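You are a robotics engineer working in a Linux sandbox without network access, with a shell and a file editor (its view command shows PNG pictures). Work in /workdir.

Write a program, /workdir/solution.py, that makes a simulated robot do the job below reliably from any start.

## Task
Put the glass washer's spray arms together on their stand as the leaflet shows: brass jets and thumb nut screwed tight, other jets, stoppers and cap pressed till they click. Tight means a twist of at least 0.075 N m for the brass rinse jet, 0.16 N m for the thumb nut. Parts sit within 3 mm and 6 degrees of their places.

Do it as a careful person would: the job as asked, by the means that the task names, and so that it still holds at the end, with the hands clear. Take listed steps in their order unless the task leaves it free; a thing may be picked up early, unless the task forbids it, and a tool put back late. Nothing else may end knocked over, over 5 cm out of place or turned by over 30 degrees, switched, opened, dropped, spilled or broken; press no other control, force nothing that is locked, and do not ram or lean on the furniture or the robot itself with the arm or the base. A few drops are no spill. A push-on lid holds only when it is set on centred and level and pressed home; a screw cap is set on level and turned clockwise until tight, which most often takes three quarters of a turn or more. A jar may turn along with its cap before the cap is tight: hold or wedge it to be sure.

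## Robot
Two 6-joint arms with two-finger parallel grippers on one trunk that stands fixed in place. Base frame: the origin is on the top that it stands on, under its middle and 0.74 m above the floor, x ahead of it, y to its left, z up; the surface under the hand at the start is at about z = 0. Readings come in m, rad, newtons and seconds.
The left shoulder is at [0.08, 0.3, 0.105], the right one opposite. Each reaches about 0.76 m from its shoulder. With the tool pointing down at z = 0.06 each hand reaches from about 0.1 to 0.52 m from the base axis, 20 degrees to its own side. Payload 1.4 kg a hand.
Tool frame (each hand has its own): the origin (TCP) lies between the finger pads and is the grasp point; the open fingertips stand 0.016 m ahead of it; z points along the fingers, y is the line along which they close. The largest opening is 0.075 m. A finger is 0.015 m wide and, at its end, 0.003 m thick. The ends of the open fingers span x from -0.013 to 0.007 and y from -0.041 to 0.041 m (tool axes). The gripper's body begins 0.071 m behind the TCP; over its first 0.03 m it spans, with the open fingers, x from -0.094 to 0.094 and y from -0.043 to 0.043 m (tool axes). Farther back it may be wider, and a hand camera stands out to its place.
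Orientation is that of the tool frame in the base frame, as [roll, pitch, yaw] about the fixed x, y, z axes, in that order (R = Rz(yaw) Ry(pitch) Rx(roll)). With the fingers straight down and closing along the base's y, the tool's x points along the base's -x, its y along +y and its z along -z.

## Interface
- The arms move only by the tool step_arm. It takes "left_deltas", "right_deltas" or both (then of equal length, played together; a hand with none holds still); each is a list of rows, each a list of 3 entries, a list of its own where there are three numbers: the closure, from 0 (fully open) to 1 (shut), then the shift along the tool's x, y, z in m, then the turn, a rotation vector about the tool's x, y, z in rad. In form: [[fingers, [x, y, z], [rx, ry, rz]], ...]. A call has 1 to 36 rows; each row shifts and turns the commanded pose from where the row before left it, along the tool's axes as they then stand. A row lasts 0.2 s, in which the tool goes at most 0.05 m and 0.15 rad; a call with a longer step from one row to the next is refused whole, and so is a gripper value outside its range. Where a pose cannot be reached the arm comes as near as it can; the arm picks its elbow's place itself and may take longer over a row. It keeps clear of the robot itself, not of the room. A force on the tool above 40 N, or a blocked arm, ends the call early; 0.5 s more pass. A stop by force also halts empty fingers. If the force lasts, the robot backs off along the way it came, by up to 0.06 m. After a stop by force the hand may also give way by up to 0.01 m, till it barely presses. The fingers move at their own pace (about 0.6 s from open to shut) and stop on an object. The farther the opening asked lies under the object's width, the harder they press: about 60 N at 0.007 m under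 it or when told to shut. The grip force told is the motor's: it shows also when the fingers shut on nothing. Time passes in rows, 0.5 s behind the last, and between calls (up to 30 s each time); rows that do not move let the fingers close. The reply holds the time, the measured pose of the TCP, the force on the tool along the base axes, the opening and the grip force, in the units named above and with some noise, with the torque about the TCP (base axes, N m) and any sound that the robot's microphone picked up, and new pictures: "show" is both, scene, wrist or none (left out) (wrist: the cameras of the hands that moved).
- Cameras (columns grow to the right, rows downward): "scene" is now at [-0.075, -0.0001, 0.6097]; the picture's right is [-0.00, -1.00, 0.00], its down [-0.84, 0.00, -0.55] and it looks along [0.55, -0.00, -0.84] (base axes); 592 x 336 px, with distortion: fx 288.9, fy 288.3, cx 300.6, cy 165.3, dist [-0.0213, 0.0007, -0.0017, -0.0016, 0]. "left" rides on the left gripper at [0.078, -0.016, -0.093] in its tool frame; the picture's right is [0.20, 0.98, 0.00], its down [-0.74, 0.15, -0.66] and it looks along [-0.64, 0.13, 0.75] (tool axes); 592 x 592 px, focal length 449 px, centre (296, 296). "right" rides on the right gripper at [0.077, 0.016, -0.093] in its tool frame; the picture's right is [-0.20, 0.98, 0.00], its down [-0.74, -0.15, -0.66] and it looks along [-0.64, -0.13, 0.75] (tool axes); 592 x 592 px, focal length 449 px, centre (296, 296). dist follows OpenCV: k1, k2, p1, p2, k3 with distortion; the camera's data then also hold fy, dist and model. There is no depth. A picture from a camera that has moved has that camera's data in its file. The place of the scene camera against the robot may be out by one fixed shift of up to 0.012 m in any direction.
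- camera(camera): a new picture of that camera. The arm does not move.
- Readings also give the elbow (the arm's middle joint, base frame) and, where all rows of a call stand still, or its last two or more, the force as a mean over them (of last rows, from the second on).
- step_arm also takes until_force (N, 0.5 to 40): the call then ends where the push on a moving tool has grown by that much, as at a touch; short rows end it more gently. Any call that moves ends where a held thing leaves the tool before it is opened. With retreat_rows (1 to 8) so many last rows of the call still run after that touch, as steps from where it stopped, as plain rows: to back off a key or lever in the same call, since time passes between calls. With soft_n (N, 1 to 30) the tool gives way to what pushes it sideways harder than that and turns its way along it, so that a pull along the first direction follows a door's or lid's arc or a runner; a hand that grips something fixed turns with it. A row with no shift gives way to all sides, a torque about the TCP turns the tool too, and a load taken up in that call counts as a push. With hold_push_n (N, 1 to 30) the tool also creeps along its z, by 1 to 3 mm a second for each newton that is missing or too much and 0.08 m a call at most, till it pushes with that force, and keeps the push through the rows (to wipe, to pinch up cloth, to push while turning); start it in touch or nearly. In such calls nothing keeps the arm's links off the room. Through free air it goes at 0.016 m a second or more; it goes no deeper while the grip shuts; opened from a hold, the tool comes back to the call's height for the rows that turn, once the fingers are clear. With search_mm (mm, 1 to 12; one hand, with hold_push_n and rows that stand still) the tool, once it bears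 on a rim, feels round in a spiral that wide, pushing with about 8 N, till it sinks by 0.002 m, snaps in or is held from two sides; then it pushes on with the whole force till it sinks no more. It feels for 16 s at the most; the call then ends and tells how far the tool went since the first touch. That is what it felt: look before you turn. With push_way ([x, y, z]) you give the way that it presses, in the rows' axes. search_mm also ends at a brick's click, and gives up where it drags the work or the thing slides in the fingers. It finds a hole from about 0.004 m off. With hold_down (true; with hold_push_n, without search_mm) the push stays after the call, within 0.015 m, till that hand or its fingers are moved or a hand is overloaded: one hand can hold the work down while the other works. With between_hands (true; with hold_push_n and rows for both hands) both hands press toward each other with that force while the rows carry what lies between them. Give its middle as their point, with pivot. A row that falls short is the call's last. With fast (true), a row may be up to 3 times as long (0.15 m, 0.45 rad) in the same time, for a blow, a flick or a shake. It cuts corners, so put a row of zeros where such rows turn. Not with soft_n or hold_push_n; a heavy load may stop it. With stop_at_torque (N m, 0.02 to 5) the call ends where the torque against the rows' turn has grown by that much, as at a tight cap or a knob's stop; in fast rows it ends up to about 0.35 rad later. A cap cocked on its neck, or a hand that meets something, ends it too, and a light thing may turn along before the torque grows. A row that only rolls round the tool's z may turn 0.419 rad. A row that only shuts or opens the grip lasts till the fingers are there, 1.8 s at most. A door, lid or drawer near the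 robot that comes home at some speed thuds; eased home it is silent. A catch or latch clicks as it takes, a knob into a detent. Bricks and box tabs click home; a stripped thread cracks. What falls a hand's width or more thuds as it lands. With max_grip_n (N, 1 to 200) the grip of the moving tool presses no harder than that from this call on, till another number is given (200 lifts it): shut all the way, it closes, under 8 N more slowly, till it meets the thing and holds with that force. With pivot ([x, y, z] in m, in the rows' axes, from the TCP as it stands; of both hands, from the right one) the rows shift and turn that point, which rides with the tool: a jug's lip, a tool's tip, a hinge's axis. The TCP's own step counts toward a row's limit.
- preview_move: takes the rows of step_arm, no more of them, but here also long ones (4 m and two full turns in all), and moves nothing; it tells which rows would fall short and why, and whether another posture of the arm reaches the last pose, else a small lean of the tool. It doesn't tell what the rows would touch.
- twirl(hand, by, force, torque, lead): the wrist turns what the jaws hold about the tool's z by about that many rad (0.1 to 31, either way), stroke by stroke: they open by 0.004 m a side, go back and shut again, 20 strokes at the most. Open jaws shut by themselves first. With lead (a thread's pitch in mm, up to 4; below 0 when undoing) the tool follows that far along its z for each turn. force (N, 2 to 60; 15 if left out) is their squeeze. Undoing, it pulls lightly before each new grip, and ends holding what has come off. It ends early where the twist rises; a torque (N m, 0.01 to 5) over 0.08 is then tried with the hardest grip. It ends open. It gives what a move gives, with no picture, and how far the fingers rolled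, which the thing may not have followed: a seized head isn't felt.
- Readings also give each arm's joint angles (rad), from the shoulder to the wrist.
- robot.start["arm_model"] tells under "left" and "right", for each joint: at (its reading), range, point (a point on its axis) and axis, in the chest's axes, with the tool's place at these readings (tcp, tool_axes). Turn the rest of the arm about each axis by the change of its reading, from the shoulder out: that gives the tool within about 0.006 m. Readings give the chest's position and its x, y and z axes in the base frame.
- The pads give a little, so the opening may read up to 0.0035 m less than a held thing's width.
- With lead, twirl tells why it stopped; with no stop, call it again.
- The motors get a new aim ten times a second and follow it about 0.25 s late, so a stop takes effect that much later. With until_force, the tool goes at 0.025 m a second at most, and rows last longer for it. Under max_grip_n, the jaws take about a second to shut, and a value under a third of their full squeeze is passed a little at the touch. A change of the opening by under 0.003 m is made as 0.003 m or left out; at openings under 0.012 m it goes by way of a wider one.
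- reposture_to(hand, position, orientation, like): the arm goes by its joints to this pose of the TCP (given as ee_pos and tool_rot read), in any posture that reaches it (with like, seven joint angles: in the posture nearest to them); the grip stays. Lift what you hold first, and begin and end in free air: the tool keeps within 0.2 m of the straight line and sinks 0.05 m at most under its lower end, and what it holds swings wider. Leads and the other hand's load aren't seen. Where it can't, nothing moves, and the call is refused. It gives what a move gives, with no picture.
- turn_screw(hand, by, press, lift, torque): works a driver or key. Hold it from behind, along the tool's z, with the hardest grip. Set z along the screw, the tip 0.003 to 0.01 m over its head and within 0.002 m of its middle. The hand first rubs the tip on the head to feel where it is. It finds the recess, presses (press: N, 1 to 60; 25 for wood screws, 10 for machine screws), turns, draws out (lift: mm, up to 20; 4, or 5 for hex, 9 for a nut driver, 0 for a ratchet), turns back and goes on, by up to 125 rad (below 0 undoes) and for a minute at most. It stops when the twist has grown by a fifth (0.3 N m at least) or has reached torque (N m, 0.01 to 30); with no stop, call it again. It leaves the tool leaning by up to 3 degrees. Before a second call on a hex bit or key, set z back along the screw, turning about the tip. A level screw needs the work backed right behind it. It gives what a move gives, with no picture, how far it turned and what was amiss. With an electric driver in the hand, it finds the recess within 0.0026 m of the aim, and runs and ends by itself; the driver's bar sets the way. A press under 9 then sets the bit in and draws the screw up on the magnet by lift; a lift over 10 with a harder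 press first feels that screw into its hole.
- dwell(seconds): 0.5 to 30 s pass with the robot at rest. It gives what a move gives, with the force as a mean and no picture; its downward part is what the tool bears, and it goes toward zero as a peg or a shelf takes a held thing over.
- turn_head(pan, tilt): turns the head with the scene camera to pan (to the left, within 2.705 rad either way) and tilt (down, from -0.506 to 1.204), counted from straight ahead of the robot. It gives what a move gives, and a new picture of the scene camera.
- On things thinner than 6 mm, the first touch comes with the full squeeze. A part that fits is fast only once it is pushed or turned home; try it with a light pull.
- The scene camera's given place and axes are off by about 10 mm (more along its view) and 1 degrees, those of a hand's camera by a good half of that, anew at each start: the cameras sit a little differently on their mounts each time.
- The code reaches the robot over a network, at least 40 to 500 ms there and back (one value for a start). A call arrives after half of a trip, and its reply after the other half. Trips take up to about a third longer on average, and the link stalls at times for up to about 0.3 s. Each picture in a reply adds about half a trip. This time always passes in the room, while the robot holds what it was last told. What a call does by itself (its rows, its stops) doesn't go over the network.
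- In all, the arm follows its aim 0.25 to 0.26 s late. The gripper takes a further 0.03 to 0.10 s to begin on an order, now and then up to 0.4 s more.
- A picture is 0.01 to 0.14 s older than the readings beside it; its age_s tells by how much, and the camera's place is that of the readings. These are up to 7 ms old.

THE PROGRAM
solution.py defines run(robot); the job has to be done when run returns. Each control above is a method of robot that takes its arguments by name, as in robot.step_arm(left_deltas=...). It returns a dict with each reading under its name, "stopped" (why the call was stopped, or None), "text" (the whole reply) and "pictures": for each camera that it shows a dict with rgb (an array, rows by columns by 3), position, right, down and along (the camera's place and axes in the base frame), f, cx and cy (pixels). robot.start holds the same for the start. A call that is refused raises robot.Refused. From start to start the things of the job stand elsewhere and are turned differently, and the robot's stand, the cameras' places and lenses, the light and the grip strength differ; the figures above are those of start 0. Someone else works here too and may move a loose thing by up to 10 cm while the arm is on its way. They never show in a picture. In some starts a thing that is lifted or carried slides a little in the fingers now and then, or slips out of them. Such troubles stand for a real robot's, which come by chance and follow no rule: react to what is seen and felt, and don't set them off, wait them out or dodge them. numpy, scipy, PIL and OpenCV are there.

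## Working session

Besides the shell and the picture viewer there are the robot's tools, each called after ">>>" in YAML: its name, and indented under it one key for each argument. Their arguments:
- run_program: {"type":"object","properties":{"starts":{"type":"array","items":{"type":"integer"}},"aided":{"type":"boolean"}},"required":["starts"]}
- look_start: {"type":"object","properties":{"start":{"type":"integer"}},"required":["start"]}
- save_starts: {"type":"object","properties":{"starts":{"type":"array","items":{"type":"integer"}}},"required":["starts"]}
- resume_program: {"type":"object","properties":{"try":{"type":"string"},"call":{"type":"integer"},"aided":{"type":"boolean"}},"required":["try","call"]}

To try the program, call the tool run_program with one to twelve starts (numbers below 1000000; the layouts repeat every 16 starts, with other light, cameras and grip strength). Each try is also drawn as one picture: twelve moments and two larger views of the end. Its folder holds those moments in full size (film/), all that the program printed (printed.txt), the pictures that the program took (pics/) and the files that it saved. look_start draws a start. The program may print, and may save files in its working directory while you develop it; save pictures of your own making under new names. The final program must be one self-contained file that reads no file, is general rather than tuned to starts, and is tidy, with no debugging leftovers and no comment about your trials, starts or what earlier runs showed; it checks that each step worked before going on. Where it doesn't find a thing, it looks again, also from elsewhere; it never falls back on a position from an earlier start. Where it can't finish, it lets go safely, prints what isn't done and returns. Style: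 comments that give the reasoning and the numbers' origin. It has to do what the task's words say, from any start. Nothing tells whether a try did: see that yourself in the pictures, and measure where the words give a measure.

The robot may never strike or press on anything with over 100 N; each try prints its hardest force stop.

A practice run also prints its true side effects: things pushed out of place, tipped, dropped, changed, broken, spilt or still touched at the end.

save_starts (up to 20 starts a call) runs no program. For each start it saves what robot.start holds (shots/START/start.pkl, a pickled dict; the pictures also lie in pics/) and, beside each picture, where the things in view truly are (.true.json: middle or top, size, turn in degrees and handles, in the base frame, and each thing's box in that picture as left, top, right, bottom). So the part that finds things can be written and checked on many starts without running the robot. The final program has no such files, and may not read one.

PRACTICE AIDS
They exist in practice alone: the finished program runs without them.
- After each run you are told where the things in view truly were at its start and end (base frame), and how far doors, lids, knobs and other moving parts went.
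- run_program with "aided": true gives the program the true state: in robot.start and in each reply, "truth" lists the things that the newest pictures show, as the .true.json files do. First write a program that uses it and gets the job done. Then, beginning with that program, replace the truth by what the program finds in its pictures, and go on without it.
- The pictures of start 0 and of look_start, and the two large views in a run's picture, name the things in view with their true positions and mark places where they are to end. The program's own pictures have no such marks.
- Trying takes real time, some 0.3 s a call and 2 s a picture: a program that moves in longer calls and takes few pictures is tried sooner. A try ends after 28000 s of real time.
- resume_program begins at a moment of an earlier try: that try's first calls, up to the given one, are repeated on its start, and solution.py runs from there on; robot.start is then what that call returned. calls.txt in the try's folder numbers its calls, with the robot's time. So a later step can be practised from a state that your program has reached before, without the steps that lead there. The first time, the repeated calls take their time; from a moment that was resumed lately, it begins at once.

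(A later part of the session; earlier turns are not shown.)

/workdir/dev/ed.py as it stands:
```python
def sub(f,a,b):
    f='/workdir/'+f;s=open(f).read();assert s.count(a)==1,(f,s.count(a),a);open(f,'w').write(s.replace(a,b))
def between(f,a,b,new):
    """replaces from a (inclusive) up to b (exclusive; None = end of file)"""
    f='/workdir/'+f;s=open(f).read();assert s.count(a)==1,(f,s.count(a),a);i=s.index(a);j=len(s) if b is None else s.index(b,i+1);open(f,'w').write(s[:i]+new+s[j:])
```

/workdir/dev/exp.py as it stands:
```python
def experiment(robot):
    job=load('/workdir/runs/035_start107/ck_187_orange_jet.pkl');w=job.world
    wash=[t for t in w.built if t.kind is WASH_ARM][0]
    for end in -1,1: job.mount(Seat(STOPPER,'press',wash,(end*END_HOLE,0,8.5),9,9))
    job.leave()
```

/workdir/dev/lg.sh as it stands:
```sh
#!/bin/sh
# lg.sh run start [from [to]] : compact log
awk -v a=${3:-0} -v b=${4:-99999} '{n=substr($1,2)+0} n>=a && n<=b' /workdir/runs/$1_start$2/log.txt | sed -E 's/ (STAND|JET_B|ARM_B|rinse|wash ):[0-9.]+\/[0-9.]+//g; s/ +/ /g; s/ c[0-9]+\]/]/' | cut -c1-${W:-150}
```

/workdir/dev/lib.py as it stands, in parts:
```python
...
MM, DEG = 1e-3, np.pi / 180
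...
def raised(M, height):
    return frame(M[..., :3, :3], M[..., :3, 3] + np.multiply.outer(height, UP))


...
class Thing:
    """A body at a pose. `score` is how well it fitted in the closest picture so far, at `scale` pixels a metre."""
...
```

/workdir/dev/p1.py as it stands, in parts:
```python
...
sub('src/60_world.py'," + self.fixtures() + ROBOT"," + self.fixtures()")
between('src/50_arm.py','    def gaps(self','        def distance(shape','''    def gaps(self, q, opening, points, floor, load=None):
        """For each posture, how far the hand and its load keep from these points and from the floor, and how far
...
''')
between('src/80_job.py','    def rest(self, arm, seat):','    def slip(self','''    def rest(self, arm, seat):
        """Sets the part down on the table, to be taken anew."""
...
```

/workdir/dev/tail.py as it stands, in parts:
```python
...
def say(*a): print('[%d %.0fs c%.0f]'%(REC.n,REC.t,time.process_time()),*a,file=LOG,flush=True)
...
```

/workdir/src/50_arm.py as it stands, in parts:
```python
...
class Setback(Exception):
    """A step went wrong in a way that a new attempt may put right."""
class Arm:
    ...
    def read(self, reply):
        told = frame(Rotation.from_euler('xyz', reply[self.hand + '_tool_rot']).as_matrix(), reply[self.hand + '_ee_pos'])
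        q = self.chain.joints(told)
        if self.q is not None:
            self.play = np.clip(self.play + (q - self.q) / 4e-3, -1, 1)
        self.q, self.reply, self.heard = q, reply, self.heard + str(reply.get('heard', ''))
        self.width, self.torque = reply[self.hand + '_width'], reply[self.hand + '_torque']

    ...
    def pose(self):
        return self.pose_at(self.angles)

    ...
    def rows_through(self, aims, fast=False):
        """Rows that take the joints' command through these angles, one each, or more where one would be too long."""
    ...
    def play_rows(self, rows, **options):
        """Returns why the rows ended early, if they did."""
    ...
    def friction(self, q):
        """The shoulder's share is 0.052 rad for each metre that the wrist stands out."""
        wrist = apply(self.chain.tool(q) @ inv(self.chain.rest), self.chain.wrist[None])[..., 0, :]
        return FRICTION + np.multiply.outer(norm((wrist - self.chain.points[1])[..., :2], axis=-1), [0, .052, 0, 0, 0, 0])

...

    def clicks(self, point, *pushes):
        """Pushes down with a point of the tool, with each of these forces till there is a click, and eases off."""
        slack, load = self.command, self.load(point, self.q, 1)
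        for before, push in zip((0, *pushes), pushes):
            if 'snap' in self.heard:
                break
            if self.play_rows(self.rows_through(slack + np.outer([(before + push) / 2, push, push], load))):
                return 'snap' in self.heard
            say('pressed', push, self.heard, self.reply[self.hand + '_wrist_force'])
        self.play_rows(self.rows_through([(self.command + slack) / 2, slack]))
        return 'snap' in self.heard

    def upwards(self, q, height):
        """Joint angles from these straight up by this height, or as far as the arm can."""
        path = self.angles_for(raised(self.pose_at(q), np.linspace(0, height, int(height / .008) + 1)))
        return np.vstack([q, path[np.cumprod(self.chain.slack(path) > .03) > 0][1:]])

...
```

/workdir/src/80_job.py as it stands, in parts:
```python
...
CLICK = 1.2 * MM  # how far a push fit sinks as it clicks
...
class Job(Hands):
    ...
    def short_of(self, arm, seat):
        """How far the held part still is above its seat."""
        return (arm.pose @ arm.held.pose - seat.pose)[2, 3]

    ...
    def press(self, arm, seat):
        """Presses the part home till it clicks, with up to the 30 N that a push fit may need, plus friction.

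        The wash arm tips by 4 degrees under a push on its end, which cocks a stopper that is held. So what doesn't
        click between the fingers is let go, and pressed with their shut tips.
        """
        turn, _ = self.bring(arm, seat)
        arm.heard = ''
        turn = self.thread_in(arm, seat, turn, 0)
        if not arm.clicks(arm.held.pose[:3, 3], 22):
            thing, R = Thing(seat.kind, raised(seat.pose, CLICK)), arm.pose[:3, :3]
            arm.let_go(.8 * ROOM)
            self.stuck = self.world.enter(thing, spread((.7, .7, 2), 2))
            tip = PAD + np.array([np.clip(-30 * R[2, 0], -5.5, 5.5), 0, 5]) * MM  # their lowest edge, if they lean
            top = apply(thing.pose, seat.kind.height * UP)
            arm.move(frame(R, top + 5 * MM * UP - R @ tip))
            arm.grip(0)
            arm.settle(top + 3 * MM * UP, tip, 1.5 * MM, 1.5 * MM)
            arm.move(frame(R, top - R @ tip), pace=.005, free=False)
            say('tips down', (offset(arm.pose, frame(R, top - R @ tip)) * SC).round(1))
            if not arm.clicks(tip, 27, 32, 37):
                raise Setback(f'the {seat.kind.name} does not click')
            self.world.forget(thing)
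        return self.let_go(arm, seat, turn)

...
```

>>> resume_program:
  try: "035_start107"
  call: 187

```text
start 107: the program ran to its end; ended at 752 s after 98 calls; force stops 0; side effects: none; picture: runs/037_start107/film.png
truly, at the start (base frame, m): spray arm stand middle [0.302, -0.106, 0.074], turned -87.0 degrees; bearing ring middle [0.211, 0.111, 0.009], turned -17.0 degrees; bearing ring middle [0.278, 0.207, 0.013], turned -12.0 degrees; bearing ring middle [0.273, 0.082, 0.005], turned -127.0 degrees; spacer sleeve middle [0.434, 0.188, 0.019], turned -155.0 degrees; wash arm middle [0.325, 0.335, 0.032], turned 0.0 degrees; rinse arm middle [0.248, 0.177, 0.021], turned 84.0 degrees; wash jet middle [0.421, -0.48, 0.017], turned -11.0 degrees; wash jet middle [0.392, -0.305, 0.017], turned 133.0 degrees; wash jet middle [0.328, -0.302, 0.017], turned -159.0 degrees; wash jet middle [0.365, -0.37, 0.017], turned -90.0 degrees; drive jet middle [0.324, -0.377, 0.017], turned 5.0 degrees; end stopper middle [0.178, -0.326, 0.019], turned -74.0 degrees; end stopper middle [0.468, -0.413, 0.019], turned -85.0 degrees; brass rinse jet middle [0.244, -0.371, 0.017], turned -120.0 degrees; brass rinse jet middle [0.302, -0.338, 0.017], turned 178.0 degrees
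truly, at the end (base frame, m): spray arm stand middle [0.302, -0.106, 0.074], turned -87.0 degrees; bearing ring middle [0.302, -0.106, 0.035], turned -40.0 degrees; bearing ring middle [0.278, 0.207, 0.013], turned -13.0 degrees; bearing ring middle [0.273, 0.082, 0.005], turned -127.0 degrees; spacer sleeve middle [0.434, 0.188, 0.019], turned -155.0 degrees; wash arm middle [0.302, -0.106, 0.053], turned -87.0 degrees; rinse arm middle [0.248, 0.177, 0.021], turned 84.0 degrees; drive jet middle [0.297, -0.002, 0.066], turned 15.0 degrees; wash jet middle [0.305, -0.184, 0.066], turned -148.0 degrees; wash jet middle [0.3, -0.054, 0.066], turned -118.0 degrees; wash jet middle [0.299, -0.028, 0.066], turned 2.0 degrees; wash jet middle [0.304, -0.158, 0.066], turned -96.0 degrees; drive jet middle [0.307, -0.21, 0.066], turned -138.0 degrees; end stopper middle [0.296, 0.024, 0.059], turned -45.0 degrees; end stopper middle [0.308, -0.236, 0.059], turned 67.0 degrees; brass rinse jet middle [0.244, -0.371, 0.017], turned -120.0 degrees
```

```bash
cd /workdir; W=170 dev/lg.sh 037 107 | cut -c1-150
```

```text
[187 0s] plan stopper(163,-328,14 t0 s0.00) 0.0 right press
[188 514s] arrived [ 1.1 0.9 -1.1 0.1 0.1 0.2]
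[189 514s] look r d=[ 0.5 -3.2 -1.4 -0. 0.1 0.1]
[190 521s] at grasp stopper(165,-325,15 t0 s0.52) [ 1.1 0.3 0.8 0.3 -0.5 -0.4]
[191 522s] width 0.0203 51.4
[193 530s] arrived [-1.5 2. -0.5 1.1 0.3 -0.5] cost 0.39 rise 0
[194 530s] look r d=[-1.5 1.8 0.9 0.2 -0. -0.1] HELD 0.58 p[ 3.3 0. 26.7] ax[-0.02 -0. -1. ]
[199 557s] arrived [ 0.7 1.5 3.2 0.5 0.3 -0.3] cost 2.16 rise 0
[200 557s] look r d=[ 0. -1.3 0.7 -0. -0.2 -0. ] HELD 0.60 p[ 3.3 0. 26.7] ax[-0.01 -0. -1. ]
[204 564s] look r d=[ 0.2 0.2 0.2 0.1 -0. 0. ] HELD 0.60 p[ 3.4 0. 26.6] ax[-0.01 -0. -1. ]
[204 564s] miss [0.49 0.76] 2.4
[205 568s] down [ 1.7 3.3 7.7 1.3 -0.6 -0.2]
[206 572s] turned on 60 [ 0.3 1.8 0.8 -0.6 -0. -0.8]
[207 573s] pressed 22 [1.5, 3.5, 22.1]
[215 585s] tips down [ 0.5 0.6 -0.1 0.1 -0.1 0.1]
[216 587s] pressed 27 [0.1, 2.3, 17.8]
[217 588s] pressed 32 [-0.6, 2.9, 22.4]
[218 589s] pressed 37 [-0.4, 4.7, 27.1]
[219 590s] SETBACK the stopper does not click
[222 594s] look r d=[-1.4 0.3 0.8 0.2 0.3 -0. ]
[222 594s] plan stopper(286,24,59 t0 s0.45) 0.2 left press
[224 619s] arrived [-1.3 0. 1.4 -0. 0.1 0.9]
[225 619s] look l d=[ 1.5 1.3 0.8 1. 0.3 -0.1]
[226 626s] at grasp stopper(286,25,59 t0 s0.58) [ 1.4 -0.1 -1.2 -0.1 -0.2 0.3]
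[227 627s] width 0.0203 50.4
[229 637s] arrived [ 1.6 -0.6 1.1 -0.4 -0.2 -0.7] cost 1.32 rise 0
[230 637s] look l d=[-2.2 1.8 -0.3 0.4 0.2 -0.2] HELD 0.65 p[ 1.2 0. 26.5] ax[-0.01 0.01 -1. ]
[235 645s] look l d=[ 0. -0.1 -0. 0.1 0. -0. ] HELD 0.69 p[ 1.2 0. 26.4] ax[-0.01 0.01 -1. ]
[235 645s] miss [1.19 0.8 ] 2.5
[240 653s] look l d=[-0. -0.2 -0.3 0. 0. -0. ] HELD 0.68 p[ 1.2 0. 26.4] ax[-0.01 0.01 -1. ]
[240 653s] miss [-0.7 1.89] 3.3
[245 661s] look l d=[-0. 0.3 -0.1 0. 0. -0. ] HELD 0.70 p[ 1.2 0. 26.4] ax[-0.01 0.01 -1. ]
[245 661s] miss [0.94 1.02] 3.8
[246 664s] down [ 0.3 -1.3 9.5 -0.6 -0.9 -0.2]
[247 668s] turned on 60 [ 0.7 -0.3 5.4 -0.1 0.6 -0.8]
[248 669s] pressed 22 [0.2, 0.5, 21.5]
[254 678s] tips down [ 1. -0. 2.2 0. -0.5 -0.1]
[255 679s] >> heard snap
[255 679s] pressed 27 snap [-0.1, 0.4, 22.2]
[259 684s] look l d=[ 0. 0.6 1.4 -0.4 0.1 0.1]
[259 684s] placed z 46.0 0.54
[259 684s] plan stopper(457,-413,17 t0 s0.00) 0.0 right press
[261 701s] arrived [ 0.3 0.7 -0.3 -0.2 0.2 -0.6]
[262 701s] look r d=[ 1. -0.8 -0.5 -0.1 -0.1 0. ]
[265 710s] at grasp stopper(457,-413,17 t0 s0.63) [ 0.5 -0.3 0.2 -0.6 -0.1 0.5]
[266 711s] width 0.0203 51.4
[268 721s] arrived [ 0.5 0.1 -1.9 0.1 -0. 0.3] cost 0.57 rise 0
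[269 721s] look r d=[ 0.7 0.2 0.3 -0.3 -0. -0.1] HELD 0.53 p[ 2.1 0. 28.5] ax[-0.03 0. -1. ]
[275 730s] look r d=[-0.1 0.1 0.2 -0. -0. -0. ] HELD 0.56 p[ 2.2 0. 28.3] ax[-0.03 0.01 -1. ]
[275 730s] miss [-1.11 -0.12] 3.2
[278 735s] look r d=[ 0. 0. 0. -0. -0. 0.] HELD 0.57 p[ 2.3 0. 28.2] ax[-0.03 0.01 -1. ]
[278 735s] miss [0.36 0.52] 3.2
[279 738s] down [ 0.2 0.2 1.6 0.2 -0.4 -0.2]
[280 739s] >> heard snap
[280 739s] pressed 22 snap [2.3, 0.6, 19.1]
[284 744s] look r d=[ 0.1 -0.2 0.8 0. -0.1 0. ]
[284 744s] placed z 47.2 0.56
[285 752s] end
```

```bash
cd /workdir; cat > /tmp/e.py <<'E'
exec(open('dev/ed.py').read())
f='src/50_arm.py'
between(f,'    def clicks(self, point, *pushes):','    def upwards(','''    def clicks(self, point, *pushes):
        """Pushes down with a point of the tool, with each of these forces till there is a click, and eases off.

        The joints' give takes a share of each force. What is read stays under the 40 N at which the robot stops.
        """
        slack, load = self.command, self.load(point, self.q, 1)
        for before, push in zip((0, *pushes), pushes):
            if self.play_rows(self.rows_through(slack + np.outer([(before + push) / 2, push, push], load))):
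                return 'snap' in self.heard
            say('pressed', push, self.heard, self.reply[self.hand + '_wrist_force'])
            if 'snap' in self.heard or norm(self.reply[self.hand + '_wrist_force']) > 32:
                break
        self.play_rows(self.rows_through([(self.command + slack) / 2, slack]))
        return 'snap' in self.heard

''')
f='src/80_job.py'
sub(f,"arm.clicks(tip, 27, 32, 37)","arm.clicks(tip, 27, 32, 37, 42, 47)")
sub(f,'''            thing, R = Thing(seat.kind, raised(seat.pose, CLICK)), arm.pose[:3, :3]
''','''            say('eased', self.short_of(arm, seat) * 1000)
            if self.short_of(arm, seat) > 4 * MM:
                raise Setback(f'the {seat.kind.name} does not go on')
            thing, R = Thing(seat.kind, raised(seat.pose, CLICK)), arm.pose[:3, :3]
''')
sub(f,'''"""Presses the part home till it clicks, with up to the 30 N that a push fit may need, plus friction.
''','''"""Presses the part home till it clicks: a jet takes about 16 N and a stopper about 22.
''')
E
python3 /tmp/e.py; echo 'def experiment(robot): real_run(robot)' > dev/exp.py; ./build.sh dev
```

```text
(no output)
```

>>> run_program:
  starts: [108,109,110,111]

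```text
start 108: the program ran to its end; ended at 2654 s after 839 calls; force stops 0; side effects: none; picture: runs/038_start108/film.png
truly, at the start (base frame, m): spray arm stand middle [0.333, -0.152, 0.074], turned -90.0 degrees; bearing ring middle [0.326, 0.24, 0.013], turned 44.0 degrees; bearing ring middle [0.335, 0.138, 0.013], turned -70.0 degrees; bearing ring middle [0.304, 0.042, 0.005], turned -132.0 degrees; spacer sleeve middle [0.465, 0.086, 0.019], turned 27.0 degrees; wash arm middle [0.325, 0.285, 0.032], turned 0.0 degrees; rinse arm middle [0.325, 0.195, 0.031], turned -90.0 degrees; drive jet middle [0.208, -0.453, 0.017], turned 23.0 degrees; wash jet middle [0.299, -0.59, 0.009], turned 125.0 degrees; wash jet middle [0.503, -0.497, 0.009], turned 43.0 degrees; wash jet middle [0.369, -0.443, 0.017], turned -70.0 degrees; wash jet middle [0.279, -0.45, 0.017], turned 56.0 degrees; drive jet middle [0.322, -0.398, 0.017], turned 42.0 degrees; end stopper middle [0.47, -0.406, 0.019], turned 166.0 degrees; end stopper middle [0.423, -0.589, 0.011], turned 158.0 degrees; brass rinse jet middle [0.31, -0.5, 0.017], turned 46.0 degrees
truly, at the end (base frame, m): spray arm stand middle [0.333, -0.152, 0.074], turned -90.0 degrees; bearing ring middle [0.333, -0.152, 0.119], turned -32.0 degrees; bearing ring middle [0.333, -0.152, 0.035], turned 174.0 degrees; spacer sleeve middle [0.333, -0.153, 0.076], turned -10.0 degrees; wash arm middle [0.333, -0.153, 0.053], turned -90.0 degrees; rinse arm middle [0.332, -0.152, 0.109], turned -90.0 degrees; drive jet middle [0.334, -0.257, 0.066], turned 0.0 degrees; wash jet middle [0.332, -0.101, 0.066], turned -34.0 degrees; wash jet middle [0.332, -0.075, 0.066], turned 36.0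 degrees; wash jet middle [0.333, -0.205, 0.066], turned 170.0 degrees; wash jet middle [0.333, -0.231, 0.066], turned -95.0 degrees; drive jet middle [0.332, -0.049, 0.066], turned -102.0 degrees; end stopper middle [0.334, -0.283, 0.059], turned 168.0 degrees; end stopper middle [0.332, -0.023, 0.059], turned 151.0 degrees; brass rinse jet middle [0.22, -0.152, 0.121], turned 37.0 degrees; brass rinse jet middle [0.274, -0.152, 0.121], turned -135.0 degrees
All parts are in place, clicked in or screwed tight.

start 109: the program ran to its end; ended at 2147 s after 762 calls; force stops 0; side effects: none; picture: runs/038_start109/film.png
truly, at the start (base frame, m): spray arm stand middle [0.325, -0.105, 0.074], turned -90.0 degrees; bearing ring middle [0.439, 0.278, 0.013], turned -172.0 degrees; bearing ring middle [0.24, 0.084, 0.005], turned -106.0 degrees; bearing ring middle [0.311, 0.083, 0.005], turned 44.0 degrees; spacer sleeve middle [0.421, 0.139, 0.019], turned 180.0 degrees; wash arm middle [0.325, 0.335, 0.032], turned 0.0 degrees; rinse arm middle [0.267, 0.197, 0.022], turned 69.0 degrees; drive jet middle [0.528, -0.311, 0.009], turned 92.0 degrees; wash jet middle [0.396, -0.522, 0.017], turned 28.0 degrees; wash jet middle [0.388, -0.35, 0.017], turned -108.0 degrees; wash jet middle [0.328, -0.392, 0.017], turned 82.0 degrees; wash jet middle [0.278, -0.374, 0.017], turned -132.0 degrees; drive jet middle [0.339, -0.31, 0.017], turned 114.0 degrees; end stopper middle [0.179, -0.486, 0.019], turned 178.0 degrees; end stopper middle [0.447, -0.459, 0.019], turned -61.0 degrees; brass rinse jet middle [0.303, -0.306, 0.017], turned -166.0 degrees
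truly, at the end (base frame, m): spray arm stand middle [0.325, -0.105, 0.074], turned -90.0 degrees; bearing ring middle [0.326, -0.105, 0.119], turned 90.0 degrees; bearing ring middle [0.325, -0.105, 0.092], turned 22.0 degrees; spacer sleeve middle [0.325, -0.105, 0.076], turned 83.0 degrees; wash arm middle [0.325, -0.106, 0.053], turned -90.0 degrees; rinse arm middle [0.325, -0.105, 0.109], turned 90.0 degrees; drive jet middle [0.324, -0.002, 0.066], turned 173.0 degrees; wash jet middle [0.325, -0.158, 0.066], turned 35.0 degrees; wash jet middle [0.325, -0.054, 0.066], turned 33.0 degrees; wash jet middle [0.326, -0.184, 0.066], turned -69.0 degrees; wash jet middle [0.324, -0.028, 0.066], turned 63.0 degrees; drive jet middle [0.326, -0.21, 0.066], turned -69.0 degrees; end stopper middle [0.324, 0.024, 0.059], turned 37.0 degrees; end stopper middle [0.326, -0.236, 0.059], turned -43.0 degrees; brass rinse jet middle [0.437, -0.106, 0.121], turned 113.0 degrees; brass rinse jet middle [0.267, -0.105, 0.121], turned -135.0 degrees
All parts are in place, clicked in or screwed tight.

start 110: the program ran to its end; ended at 2474 s after 905 calls; force stops 0; side effects: none; picture: runs/038_start110/film.png
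truly, at the start (base frame, m): spray arm stand middle [0.325, -0.105, 0.074], turned -90.0 degrees; bearing ring middle [0.378, 0.38, 0.013], turned -76.0 degrees; bearing ring middle [0.298, 0.214, 0.013], turned -73.0 degrees; bearing ring middle [0.347, 0.08, 0.005], turned 16.0 degrees; spacer sleeve middle [0.421, 0.111, 0.011], turned -172.0 degrees; wash arm middle [0.325, 0.335, 0.032], turned 0.0 degrees; rinse arm middle [0.325, 0.245, 0.031], turned -90.0 degrees; drive jet middle [0.433, -0.358, 0.017], turned 37.0 degrees; wash jet middle [0.461, -0.419, 0.017], turned 173.0 degrees; wash jet middle [0.23, -0.332, 0.017], turned 66.0 degrees; wash jet middle [0.365, -0.31, 0.017], turned -90.0 degrees; wash jet middle [0.344, -0.378, 0.017], turned -165.0 degrees; drive jet middle [0.332, -0.33, 0.017], turned 169.0 degrees; end stopper middle [0.125, -0.484, 0.011], turned 39.0 degrees; brass rinse jet middle [0.257, -0.375, 0.017], turned -155.0 degrees; brass rinse jet middle [0.295, -0.353, 0.017], turned -158.0 degrees
truly, at the end (base frame, m): spray arm stand middle [0.325, -0.105, 0.074], turned -90.0 degrees; bearing ring middle [0.325, -0.104, 0.119], turned 122.0 degrees; bearing ring middle [0.325, -0.105, 0.092], turned 25.0 degrees; spacer sleeve middle [0.325, -0.105, 0.076], turned 92.0 degrees; wash arm middle [0.325, -0.105, 0.053], turned -90.0 degrees; rinse arm middle [0.326, -0.105, 0.109], turned -90.0 degrees; drive jet middle [0.324, -0.001, 0.066], turned 119.0 degrees; wash jet middle [0.325, -0.053, 0.066], turned -103.0 degrees; wash jet middle [0.324, -0.027, 0.066], turned -98.0 degrees; wash jet middle [0.325, -0.183, 0.066], turned 148.0 degrees; wash jet middle [0.325, -0.157, 0.066], turned -164.0 degrees; drive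 jet middle [0.326, -0.209, 0.066], turned 97.0 degrees; end stopper middle [0.326, -0.235, 0.059], turned -87.0 degrees; end stopper middle [0.324, 0.025, 0.059], turned 100.0 degrees; brass rinse jet middle [0.268, -0.105, 0.121], turned -1.0 degrees; brass rinse jet middle [0.384, -0.105, 0.121], turned -68.0 degrees
All parts are in place, clicked in or screwed tight.

start 111: the program ran to its end; ended at 2162 s after 706 calls; force stops 0; side effects: none; picture: runs/038_start111/film.png
truly, at the start (base frame, m): spray arm stand middle [0.325, -0.105, 0.074], turned -90.0 degrees; bearing ring middle [0.285, 0.297, 0.013], turned 90.0 degrees; bearing ring middle [0.312, 0.095, 0.005], turned -5.0 degrees; bearing ring middle [0.35, 0.16, 0.013], turned -90.0 degrees; spacer sleeve middle [0.334, 0.393, 0.016], turned 5.0 degrees; wash arm middle [0.325, 0.335, 0.032], turned 0.0 degrees; rinse arm middle [0.325, 0.245, 0.031], turned -90.0 degrees; drive jet middle [0.381, -0.375, 0.017], turned -159.0 degrees; wash jet middle [0.435, -0.365, 0.017], turned 92.0 degrees; wash jet middle [0.188, -0.497, 0.017], turned 133.0 degrees; wash jet middle [0.365, -0.31, 0.017], turned -90.0 degrees; wash jet middle [0.343, -0.372, 0.017], turned 43.0 degrees; drive jet middle [0.334, -0.413, 0.017], turned -4.0 degrees; end stopper middle [0.167, -0.295, 0.011], turned -44.0 degrees; brass rinse jet middle [0.32, -0.308, 0.017], turned -10.0 degrees; brass rinse jet middle [0.278, -0.328, 0.017], turned 178.0 degrees
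truly, at the end (base frame, m): spray arm stand middle [0.325, -0.105, 0.074], turned -90.0 degrees; bearing ring middle [0.325, -0.105, 0.092], turned -8.0 degrees; bearing ring middle [0.325, -0.105, 0.119], turned -150.0 degrees; spacer sleeve middle [0.325, -0.105, 0.076], turned 156.0 degrees; wash arm middle [0.325, -0.106, 0.053], turned -90.0 degrees; rinse arm middle [0.324, -0.105, 0.109], turned -90.0 degrees; drive jet middle [0.326, -0.21, 0.066], turned 52.0 degrees; wash jet middle [0.324, -0.028, 0.066], turned -57.0 degrees; wash jet middle [0.326, -0.184, 0.066], turned 5.0 degrees; wash jet middle [0.325, -0.054, 0.066], turned 37.0 degrees; wash jet middle [0.325, -0.158, 0.066], turned 30.0 degrees; drive jet middle [0.324, -0.002, 0.066], turned -175.0 degrees; end stopper middle [0.326, -0.236, 0.059], turned 132.0 degrees; end stopper middle [0.324, 0.024, 0.059], turned 134.0 degrees; brass rinse jet middle [0.266, -0.105, 0.121], turned 126.0 degrees; brass rinse jet middle [0.382, -0.105, 0.121], turned -135.0 degrees
All parts are in place, clicked in or screwed tight.
```

```bash
cd /workdir; ls; for s in 108 109 110 111; do echo == $s; grep -E "SETBACK|STOPPED|shove " runs/038_start$s/log.txt | cut -c1-200; done; wc -l src/*
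```

```text
__pycache__
build.sh
dev
pics
runs
shots
solution.py
src
start0
tmp
== 108
[54 200s c55] SETBACK the wash arm does not go on
[63 221s c58] SETBACK the wash arm does not go on
[74 246s c60] SETBACK the wash arm does not go on
[172 520s c105] SETBACK the blue jet does not go on
[182 547s c109] SETBACK the blue jet does not go on
[189 566s c113] SETBACK the blue jet does not go on
[215 634s c125] SETBACK the blue jet does not go on
[231 675s c132] SETBACK the blue jet does not go on
[239 695s c135] SETBACK the blue jet does not go on
[259 757s c147] SETBACK the blue jet does not go on
[268 777s c149] SETBACK the blue jet does not go on
[277 797s c152] SETBACK the blue jet does not go on
[299 884s c182] SETBACK no blue jet shows there
[304 924s c208] SETBACK the blue jet lies otherwise
[378 1179s c286] SETBACK no stopper shows there
[496 1533s c376] SETBACK the brass jet does not go on
== 109
[58 190s c60] SETBACK the wash arm does not go on
[172 446s c110] SETBACK the orange jet lies otherwise
[274 759s c232] SETBACK the stopper does not go on
[364 1015s c316] SETBACK the rinse arm is caught above its place
== 110
[43 144s c51] SETBACK the ring does not go on
[62 174s c54] SETBACK the ring does not go on
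[95 243s c65] SETBACK the wash arm misses the spindle
[114 274s c69] SETBACK the wash arm does not go on
[199 452s c107] SETBACK no blue jet shows there
[243 573s c145] SETBACK the orange jet does not go on
[287 680s c172] SETBACK the stopper does not go on
[294 698s c176] SETBACK the stopper does not go on
[320 751s c191] SETBACK no stopper shows there
[409 1106s c375] SETBACK the stopper does not go on
== 111
[32 129s c43] SETBACK the ring does not go on
[42 151s c45] SETBACK the ring does not go on
[282 876s c247] SETBACK the sleeve does not go on
   253 src/10_geometry.py
   128 src/20_things.py
   223 src/30_vision.py
    67 src/40_chain.py
   303 src/50_arm.py
   430 src/60_world.py
   167 src/70_hands.py
   203 src/75_plan.py
   434 src/80_job.py
  2208 total
```

```bash
cd /workdir; cp -r src tmp/src_038; cat build.sh; cat src/10_geometry.py src/20_things.py
```

```text
#!/bin/sh
# ./build.sh: lib.py only; ./build.sh dev: solution.py = sections + dev/tail.py + dev/exp.py; ./build.sh final: sections only
cd /workdir; cat src/*.py > dev/lib.py
[ "$1" = final ] && cp dev/lib.py solution.py
[ "$1" = dev ] && cat dev/lib.py dev/tail.py dev/exp.py > solution.py
python3 -m py_compile dev/lib.py solution.py
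"""Puts the glass washer's spray arms together on their stand."""
import contextlib
import functools
import itertools

import cv2
import numpy as np
from numpy.linalg import inv, norm
from scipy.linalg import block_diag
from scipy.spatial import ConvexHull, cKDTree
from scipy.spatial.transform import Rotation

cv2.setNumThreads(1)
MM, DEG = 1e-3, np.pi / 180
EX, EY, UP = np.eye(3)


# ---------------------------------------------------------------- poses and shapes

def rot(vector):
    """Rotation matrix of a rotation vector, or of many."""
    vector = np.asarray(vector, float)
    return Rotation.from_rotvec(vector.reshape(-1, 3)).as_matrix().reshape(vector.shape + (3,))


def turn_of(R):
    """Rotation vector of a rotation matrix, or of many."""
    return Rotation.from_matrix(R.reshape(-1, 3, 3)).as_rotvec().reshape(R.shape[:-1])


def frame(R=np.eye(3), p=(0, 0, 0)):
    M = np.zeros(np.broadcast_shapes(np.shape(R)[:-2], np.shape(p)[:-1]) + (4, 4))
    M[..., :3, :3], M[..., :3, 3], M[..., 3, 3] = R, p, 1
    return M


def apply(M, points):
    return points @ np.swapaxes(M[..., :3, :3], -1, -2) + (M[..., None, :3, 3] if M.ndim > 2 else M[:3, 3])


def nudge(M, step):
    """The pose shifted by step[:3] and turned about its own origin by step[3:], in the outer axes."""
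    step = np.asarray(step, float)
    return frame(rot(step[..., 3:]) @ M[..., :3, :3], M[..., :3, 3] + step[..., :3])


def offset(A, B):
    """The step for which nudge(B, step) is A."""
    turn = turn_of(A[..., :3, :3] @ np.swapaxes(B[..., :3, :3], -1, -2))
    return np.concatenate([A[..., :3, 3] - B[..., :3, 3], turn], -1)


def raised(M, height):
    return frame(M[..., :3, :3], M[..., :3, 3] + np.multiply.outer(height, UP))


def level(M):
    """The pose set flat on the table."""
    return frame(rot(np.arctan2(M[1, 0], M[0, 0]) * UP), M[:3, 3] * [1, 1, 0])


def unit(v):
    return v / np.maximum(norm(v, axis=-1, keepdims=True), 1e-12)


def heading(angle):
    return np.stack([np.cos(angle), np.sin(angle), np.zeros_like(angle)], -1)


def lever(arm):
    """Turns a small shift and turn about one point into those about a point `arm` away from it."""
    L = np.eye(6)
    L[:3, 3:] = np.cross(arm, np.eye(3))
    return L


def spread(shift, turn):
    """Covariance of a pose from standard deviations in mm and degrees (one number or three each)."""
    return np.diag(np.r_[np.broadcast_to(shift, 3) * MM, np.broadcast_to(turn, 3) * DEG] ** 2)


def along(starts, spans, step):
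    """Points every `step` along straight pieces, and the direction at each."""
    counts = np.maximum(1, np.round(norm(spans, axis=1) / step)).astype(int)
    piece = np.repeat(np.arange(len(counts)), counts)
    share = (np.arange(len(piece)) - (np.cumsum(counts) - counts)[piece] + .5) / counts[piece]
    return starts[piece] + share[:, None] * spans[piece], unit(spans)[piece]


class Lathe:
    """A turned shape: its closed (radius, height) profile in mm, going out, up and in again.

    The circles at the corners listed in `smooth` show in a picture only as part of the silhouette.
    """

    def __init__(self, profile, at=(0, 0, 0), smooth=()):
        self.profile, self.at, self.smooth = np.array(profile, float) * MM, np.array(at, float) * MM, smooth
        self.spans = np.roll(self.profile, -1, 0) - self.profile
        self.normals = unit(self.spans[:, ::-1] * [1, -1])
        self.off_axis = 2 * self.profile[:, 0] + self.spans[:, 0] > 0
        ring = heading(np.arange(12) * 30 * DEG)
        self.corners = np.vstack([r * ring + z * UP for r, z in self.profile]) + self.at

    def edges(self, eye, step):
        eye = eye - self.at
        points, ways = [], []
        for i, (r, z) in enumerate(self.profile):
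            if r > 0:
                out = heading(np.linspace(0, 2 * np.pi, max(10, int(2 * np.pi * r / step)), endpoint=False))
                a, b = (nr * (out @ eye - r) + nz * (eye[2] - z) > 0 for nr, nz in self.normals[[i - 1, i]])
                out = out[a ^ b if i in self.smooth else a | b]
                points.append(r * out + z * UP)
                ways.append(out[:, [1, 0, 2]] * [-1, 1, 0])
            nr, nz = self.normals[i]
            grazing = (r - nz / nr * (eye[2] - z)) / max(np.hypot(*eye[:2]), 1e-9) if nr > .05 else 1
            if abs(grazing) < 1:
                p, d = along(self.profile[[i]], self.spans[[i]], step)
                for out in heading(np.arctan2(eye[1], eye[0]) + np.arccos(grazing) * np.array([1, -1])):
                    points.append(p @ [out, UP])
                    ways.append(d @ [out, UP])
        return np.vstack(points) + self.at, np.vstack(ways)

    def hides(self, points, rays):
        """Whether each ray meets one of the cones that make up the surface."""
        o, v = (points - self.at).T[:, :, None], rays.T[:, :, None]
        (r, z), (dr, dz) = self.profile[self.off_axis].T, self.spans[self.off_axis].T
        dz = np.where(np.abs(dz) < 1e-6, 1e-6, dz)
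        r0, rv = r + dr / dz * (o[2] - z), dr / dz * v[2]
        a, b = v[0] ** 2 + v[1] ** 2 - rv ** 2, o[0] * v[0] + o[1] * v[1] - r0 * rv
        disc = b * b - a * (o[0] ** 2 + o[1] ** 2 - r0 ** 2)
        t = (np.sqrt(np.maximum(disc, 0)) * [[[1]], [[-1]]] - b) / a
        share = (o[2] + t * v[2] - z) / dz
        return ((disc > 0) & (t > .6 * MM) & (share >= 0) & (share <= 1)).any((0, 2))

    def dots(self, step):
        return np.vstack([r * heading(np.linspace(0, 2 * np.pi, int(7 * r / step) + 2)[1:]) + z * UP
                          for r, z in along(self.profile, self.spans, step / 2)[0]]) + self.at


class Block:
    """The convex hull of corners given in mm. Of a plain one only the silhouette shows."""

    def __init__(self, corners, plain=False):
        hull = ConvexHull(np.array(corners, float) * MM)
        planes, self.corners = hull.equations, hull.points[hull.vertices]
        ribs = np.array([(*np.delete(face, k), i, j) for i, face in enumerate(hull.simplices)
                         for k, j in enumerate(hull.neighbors[i]) if j > i and planes[i, :3] @ planes[j, :3] < .9999])
        self.starts = hull.points[ribs[:, 0]]
        self.spans = hull.points[ribs[:, 1]] - self.starts
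        self.sides = planes[ribs[:, 2:]]
        self.smooth = plain | (self.sides[:, :, :3].prod(1).sum(1) > .8)
        self.planes, self.faces = np.unique(planes.round(6), axis=0), hull.points[hull.simplices]

    def edges(self, eye, step):
        a, b = (self.sides @ np.r_[eye, 1] > 0).T
        shown = np.where(self.smooth, a ^ b, a | b)
        return along(self.starts[shown], self.spans[shown], step)

    def hides(self, points, rays):
        rate = rays @ self.planes[:, :3].T + 1e-12
        t = -(points @ self.planes[:, :3].T + self.planes[:, 3] + .1 * MM) / rate
        return np.where(rate > 0, t, np.inf).min(1) > np.maximum(np.where(rate < 0, t, -np.inf).max(1), 0)

    def dots(self, step):
        a, b, c = self.faces.transpose(1, 0, 2)
        faces = np.repeat(self.faces, (norm(np.cross(b - a, c - a), axis=1) / step ** 2 / 3).astype(int), 0)
        inner = np.einsum('nk,nki->ni', np.random.default_rng(0).dirichlet([1, 1, 1], len(faces)), faces)
        return np.vstack([self.corners, along(self.starts, self.spans, step)[0], inner])


class Wire:
    """A line through points given in mm."""

    def __init__(self, corners):
        self.corners = np.array(corners, float) * MM

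    def edges(self, eye, step):
        return along(self.corners[:-1], np.diff(self.corners, axis=0), step)

    def hides(self, points, rays):
        return np.zeros(len(points), bool)

    def dots(self, step):
        return self.edges(None, step)[0]


def box(xs, ys, zs, plain=False):
    return Block(list(itertools.product(xs, ys, zs)), plain)


def tube(radius, low, high, bore=0, at=(0, 0, 0)):
    return Lathe([(bore, low), (radius, low), (radius, high), (bore, high)], at)


class Body:
    """Several shapes as one. `dots` are points about `step` apart on its surface, `few_dots` some of them."""

    ribs = 0  # by how much the true outline waves about that of the shapes

    def __init__(self, shapes, step=3.5 * MM):
        self.shapes, self.corners = shapes, np.vstack([shape.corners for shape in shapes])
        self.middles = np.array([shape.corners.mean(0) for shape in shapes])
        self.radii = np.array([norm(shape.corners - m, axis=1).max() for shape, m in zip(shapes, self.middles)])
        self.middle = (self.corners.min(0) + self.corners.max(0)) / 2
        self.radius = norm(self.corners - self.middle, axis=1).max()
        self.long = bool(self.radius > .05)
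        dots = np.vstack([shape.dots(step) for shape in shapes])
        self.dots, self.few_dots = (dots[np.unique((dots / cell).round(), axis=0, return_index=True)[1]]
                                    for cell in (step, 9 * MM))

    def hides(self, points, eye):
        rays, hidden = unit(eye - points), np.zeros(len(points), bool)
        apart = self.middles[:, None] - points
        near = (apart ** 2).sum(2) - np.maximum((apart * rays).sum(2), 0) ** 2 < self.radii[:, None] ** 2
        for shape, some in zip(self.shapes, near):
            if some.any():
                hidden[some] |= shape.hides(points[some], rays[some])
        return hidden

    def outline(self, eye, step):
        """Points on the edges that can be seen from `eye`, and the edge's direction at each."""
        points, ways = map(np.vstack, zip(*(shape.edges(eye, step) for shape in self.shapes)))
        seen = ~self.hides(points, eye)
        return points[seen], ways[seen]


class Thing:
    """A body at a pose. `score` is how well it fitted in the closest picture so far, at `scale` pixels a metre."""

    def __init__(self, kind, pose):
        self.kind, self.pose, self.score, self.scale = kind, pose, 0, 0

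    @property
    def middle(self):
        return apply(self.pose, self.kind.middle)

    @property
    def dots(self):
        return apply(self.pose, self.kind.dots)

    @property
    def flipped(self):
        """Its pose if it lay in the same place end for end."""
        return self.pose @ frame(rot(np.pi * EY), 2 * self.kind.middle)

    def correct(self, change):
        self.pose = nudge(self.pose, change)

    def hides(self, points, eye):
        back = inv(self.pose)
        return self.kind.hides(apply(back, points), apply(back, eye))


# ---------------------------------------------------------------- the things, in mm as measured in close pictures

class Part(Body):
    """A kind of part. Its origin is the middle of its underside and z is its axis.

    width is what the fingers span and grips are the heights on the axis where the pads may take it. hue is
    the logarithm of red and of blue over green, and shade the range of the logarithm of its brightness over
    the table's. A shiny part is grey, or takes on the blue of its board. weight is in newtons, from the arm's sag.
    A two-way part is the same upside down.
    """

    def __init__(self, name, shapes, width, grips, hue=(0, 0), shade=(-3, 1), shiny=False, weight=0, two_way=False):
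        super().__init__(shapes)
        self.two_way = two_way
        self.name, self.width, self.grips = name, width * MM, np.array(grips) * MM
        self.hue, self.hue_range = (np.array([-.15, .2]), .5) if shiny else (np.array(hue), .28)
        self.shade, self.weight = shade, weight
        self.height = self.corners[:, 2].max()
        self.hull = box(*zip(self.corners.min(0) / MM, self.corners.max(0) / MM))


def collar(radius, height):
    """A piece that goes on the spindle, with its chamfered bore."""
    return Lathe([(8.3, 0), (radius, 0), (radius, height), (8.3, height), (7.45, height - .85), (7.45, .85)],
                 smooth=(0, 3))


def spray_arm(hub, length, width, rounding, bevel, under, top, nipple, nipples):
    """The shapes of an arm along x; length and width are halves, hub and nipple are (radius, top)."""
    plan = [(15, width)] + [(length - rounding * (1 - np.sin(a)), width - rounding * (1 - np.cos(a)))
                            for a in np.arange(4) * 30 * DEG]
    levels = (bevel, under), (0, under + bevel), (0, top - bevel), (bevel, top)
    r, z = nipple
    shapes = [collar(*hub)]
    for end in 1, -1:
        shapes.append(Block([(end * (x - inset), side * (y - inset), level)
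                             for x, y in plan for side in (1, -1) for inset, level in levels], plain=True))
        shapes += [Lathe([(0, top), (r, top), (r, z - 1.5), (r - 1.5, z), (.55 * r, z), (0, z)], (end * x, 0, 0), (1, 2))
                   for x in nipples]
    return shapes


def fork(across, outer, inner, seat, top, at):
    """The two tapered ears of one of the stand's forks, `at` from the spindle; they part along x or along y."""
    ear = (inner, seat), (outer, seat), (outer, top), (outer - 1, top), (inner, top - 5)
    return [Block([((side * u, at + d) if across == 'x' else (at + d, side * u)) + (z,)
                   for u, z in ear for d in (-4.6, 4.6)], plain=True) for side in (1, -1)]


def stand_shapes():
    """The low forks lie on x and the tall ones on y."""
    shapes = [box((-145, 145), (-28, 28), (0, 8)),
              Lathe([(0, 8), (15.5, 8), (15.5, 26.4), (7, 26.4), (7, 122.2), (5.5, 123.7), (3.9, 123.7), (3.9, 147),
                     (2.9, 148), (0, 148)])]
    for end in 1, -1:
        low, tall = end * 92.2 + np.array([-4.6, 4.6]), end * 85.3 + np.array([-4.6, 4.6])
        shapes += [box((-27, 27), (end * 28, end * 135), (0, 8)), box(low, (-20.2, 20.2), (8, 38.3), True),
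                   box((-7.5, 7.5), tall, (8, 91.9), True), box((-13.2, 13.2), tall, (91.9, 96.8), True)]
        shapes += fork('y', 20.2, 16, 38.3, 49.6, end * 92.2) + fork('x', 13.2, 9, 96.8, 107.6, end * 85.3)
    return shapes


def arm_board_shapes():
    """Four pegs, and two cradles for each arm."""
    shapes = [tube(4.9, 8, 13.4, at=(x, -95.3, 0)) for x in (101, 25, -40, -105)]
    for x, (y, half) in itertools.product((-88.5, 88.5), ((80.5, 19.2), (-10, 12.4))):
        shapes.append(box((x - 3.4, x + 3.4), (y - half, y + half), (8, 19.7), True))
        shapes += [box((x - 3.4, x + 3.4), (y + side * half, y + side * (half - 2.6)), (19.7, 25), True)
                   for side in (1, -1)]
    return shapes


def rounded(half_x, half_y, radius, z):
    turn = np.arange(4) * 30 * DEG
    quarter = np.c_[half_x - radius * (1 - np.cos(turn)), half_y - radius * (1 - np.sin(turn)), np.full(4, z)]
    half = np.vstack([quarter, quarter[::-1] * [-1, 1, 1]])
    return np.vstack([half, half * [-1, -1, 1], half[:1]])


JET_SHAPES = [Lathe([(0, 9.5), (5.3, 9.5), (5.3, 1.1), (6.3, 0), (9, 0), (9, 13.6), (1.9, 16.8), (0, 16.8)])]
BLUE_JET = Part('blue jet', JET_SHAPES, 18, (7.5, 9.5), (-.4, .52))
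ORANGE_JET = Part('orange jet', JET_SHAPES, 18, (7.5, 9.5), (.6, -.57))
CAP = Part('red cap', [Lathe([(0, 9), (4.5, 9), (4.5, 0), (9, 0), (9, 12.5), (6.25, 14.8), (0, 16)], smooth=(5,))],
           18, (7.5, 9.5), (1, -.08))
STOPPER = Part('stopper', [Lathe([(0, 0), (4.5, 0), (5.9, 1.4), (5.9, 9), (11, 9), (11, 20), (9.5, 21.5), (0, 21.5)],
                                 smooth=(2,))], 22, (13.5, 16.5, 18), shade=(-4, -.7))
BRASS_JET = Part('brass jet', [Block([9.8 * heading(a) + z * UP for a in np.arange(6) * 60 * DEG for z in (0, 10.9)]),
                               Lathe([(0, 10.9), (7.7, 10.9), (7.7, 14), (4, 18), (1, 18), (1, 14), (0, 14)],
                                     smooth=(2,)),
                               Lathe([(0, 0), (4.5, 0), (4.5, .1), (0, .1)])], 17, (7.5, 9), (.2, -.55))
RING = Part('ring', [collar(16, 8.8)], 32, (7, 8.5, 10), shade=(-.7, 1), two_way=True)
SLEEVE = Part('sleeve', [collar(13.55, 22)], 27, (8, 11, 14), shiny=True, weight=.5, two_way=True)
NUT = Part('thumb nut', [Lathe([(5.2, 0), (16.4, 0), (16.4, 14), (5.2, 14), (4.2, 13), (4.2, 1)], smooth=(0, 3))],
           33, (7.5, 9.5), shiny=True, weight=.5, two_way=True)
NUT.ribs = .5 * MM
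# The turns of each thread, the twist asked for (N m), and a squeeze (N) at which the pads slip at about twice that.
THREADS = {BRASS_JET: (3, .075, 25), NUT: (6, .16, 35)}
WASH_NIPPLES, RINSE_NIPPLES, END_HOLE = (52, 78, 104), (58, 112), 130
WASH_ARM = Part('wash arm', spray_arm((21, 25.5), 145, 15, 14, .5, 1.8, 17.3, (5, 26.8), WASH_NIPPLES)
                + [Wire(6.85 * heading(np.arange(19) * 20 * DEG) + [x, 0, 17.3]) for x in (END_HOLE, -END_HOLE)],
                42, (12, 17, 21), weight=1.4)
RINSE_ARM = Part('rinse arm', spray_arm((16.9, 18.2), 127, 7.8, 3, 2.9, 1.7, 16.6, (3.85, 25), RINSE_NIPPLES),
                 34, (9, 12, 15), weight=1.2)
STAND, SPINDLE_SHOULDER, SPINDLE_TOP = Body(stand_shapes()), 123.7, 148
BOARD_HALF, FOOT_HALVES, BOARD_TOP = np.array([.15, .13]), np.array([[.145, .028], [.027, .135]]), 8 * MM
BOARD = box((-150, 150), (-130, 130), (0, 8), True)
ARM_FIXTURES = Body(arm_board_shapes())
JET_FIXTURES = Body([tube(10.4, 8, 18.5, 6.7, (-104.8, y, 0)) for y in (30.2, 90.4)])
ARM_BOARD, JET_BOARD = (Body([BOARD] + fixtures.shapes, 20 * MM) for fixtures in (ARM_FIXTURES, JET_FIXTURES))
TUB = Body([Block(np.vstack([rounded(145, 110, 15, 85), rounded(130, 97, 15, 0)]))], 10 * MM)
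LEAFLET = Body([Block([(x + d, y, z) for x, z in ((0, 1), (136, 270)) for y in (-211, 211) for d in (0, 1)]),
                Wire([(4, -200, 10), (4, 200, 10)])], 12 * MM)

# A finger in the tool's axes, with y counted from its pad. It is flat towards +x and flares out towards -x.
FINGER = [[(x, y, z) for xs, thick, z in levels for x in xs for y in (0, thick)] for levels in (
    (((-4, 7), 2.8, 16), ((-30, 7), 7.6, -11)), (((-30, 7), 7.6, -11), ((-62, 7), 22, -45)),
    (((-90, 7), 24, -45), ((-90, 7), 24, -67)))]
FINGERS = [Body([Block(np.array(piece) * [1, side, 1]) for piece in FINGER], 20 * MM) for side in (1, -1)]
FINGER_BACK = [(7, 0, 16), (-3.96, 0, 16), (-16.57, .11, 2.42), (-51.83, 2.49, -36)]
FINGER_SIDE = [(7, 0, 16), (7, 2.8, 16), (7, 7.58, -11.16), (7, 23.28, -49)]
RAIL = Body([box((-89, 7), (-44, 44), (-86, -58))], 20 * MM)
MOTOR = Block([31 * heading(a) + [-44, 0, z] for a in np.arange(8) * 45 * DEG for z in (-86, -205)])
WRIST = Block([45 * heading(a) + [-44, 0, z] for a in np.arange(8) * 45 * DEG for z in (-135, -275)])
# Where the robot won't take its own hands, as preview_move tells: about the head's post and each arm's foot and plate.
ROBOT = Body([tube(60, 0, 400)] + [shape for y in (300, -300) for shape in (
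    tube(64, 0, 151, at=(60, y, 0)), box((30, 107), (y - 112, y + 112), (0, 52)))], 10 * MM)
```

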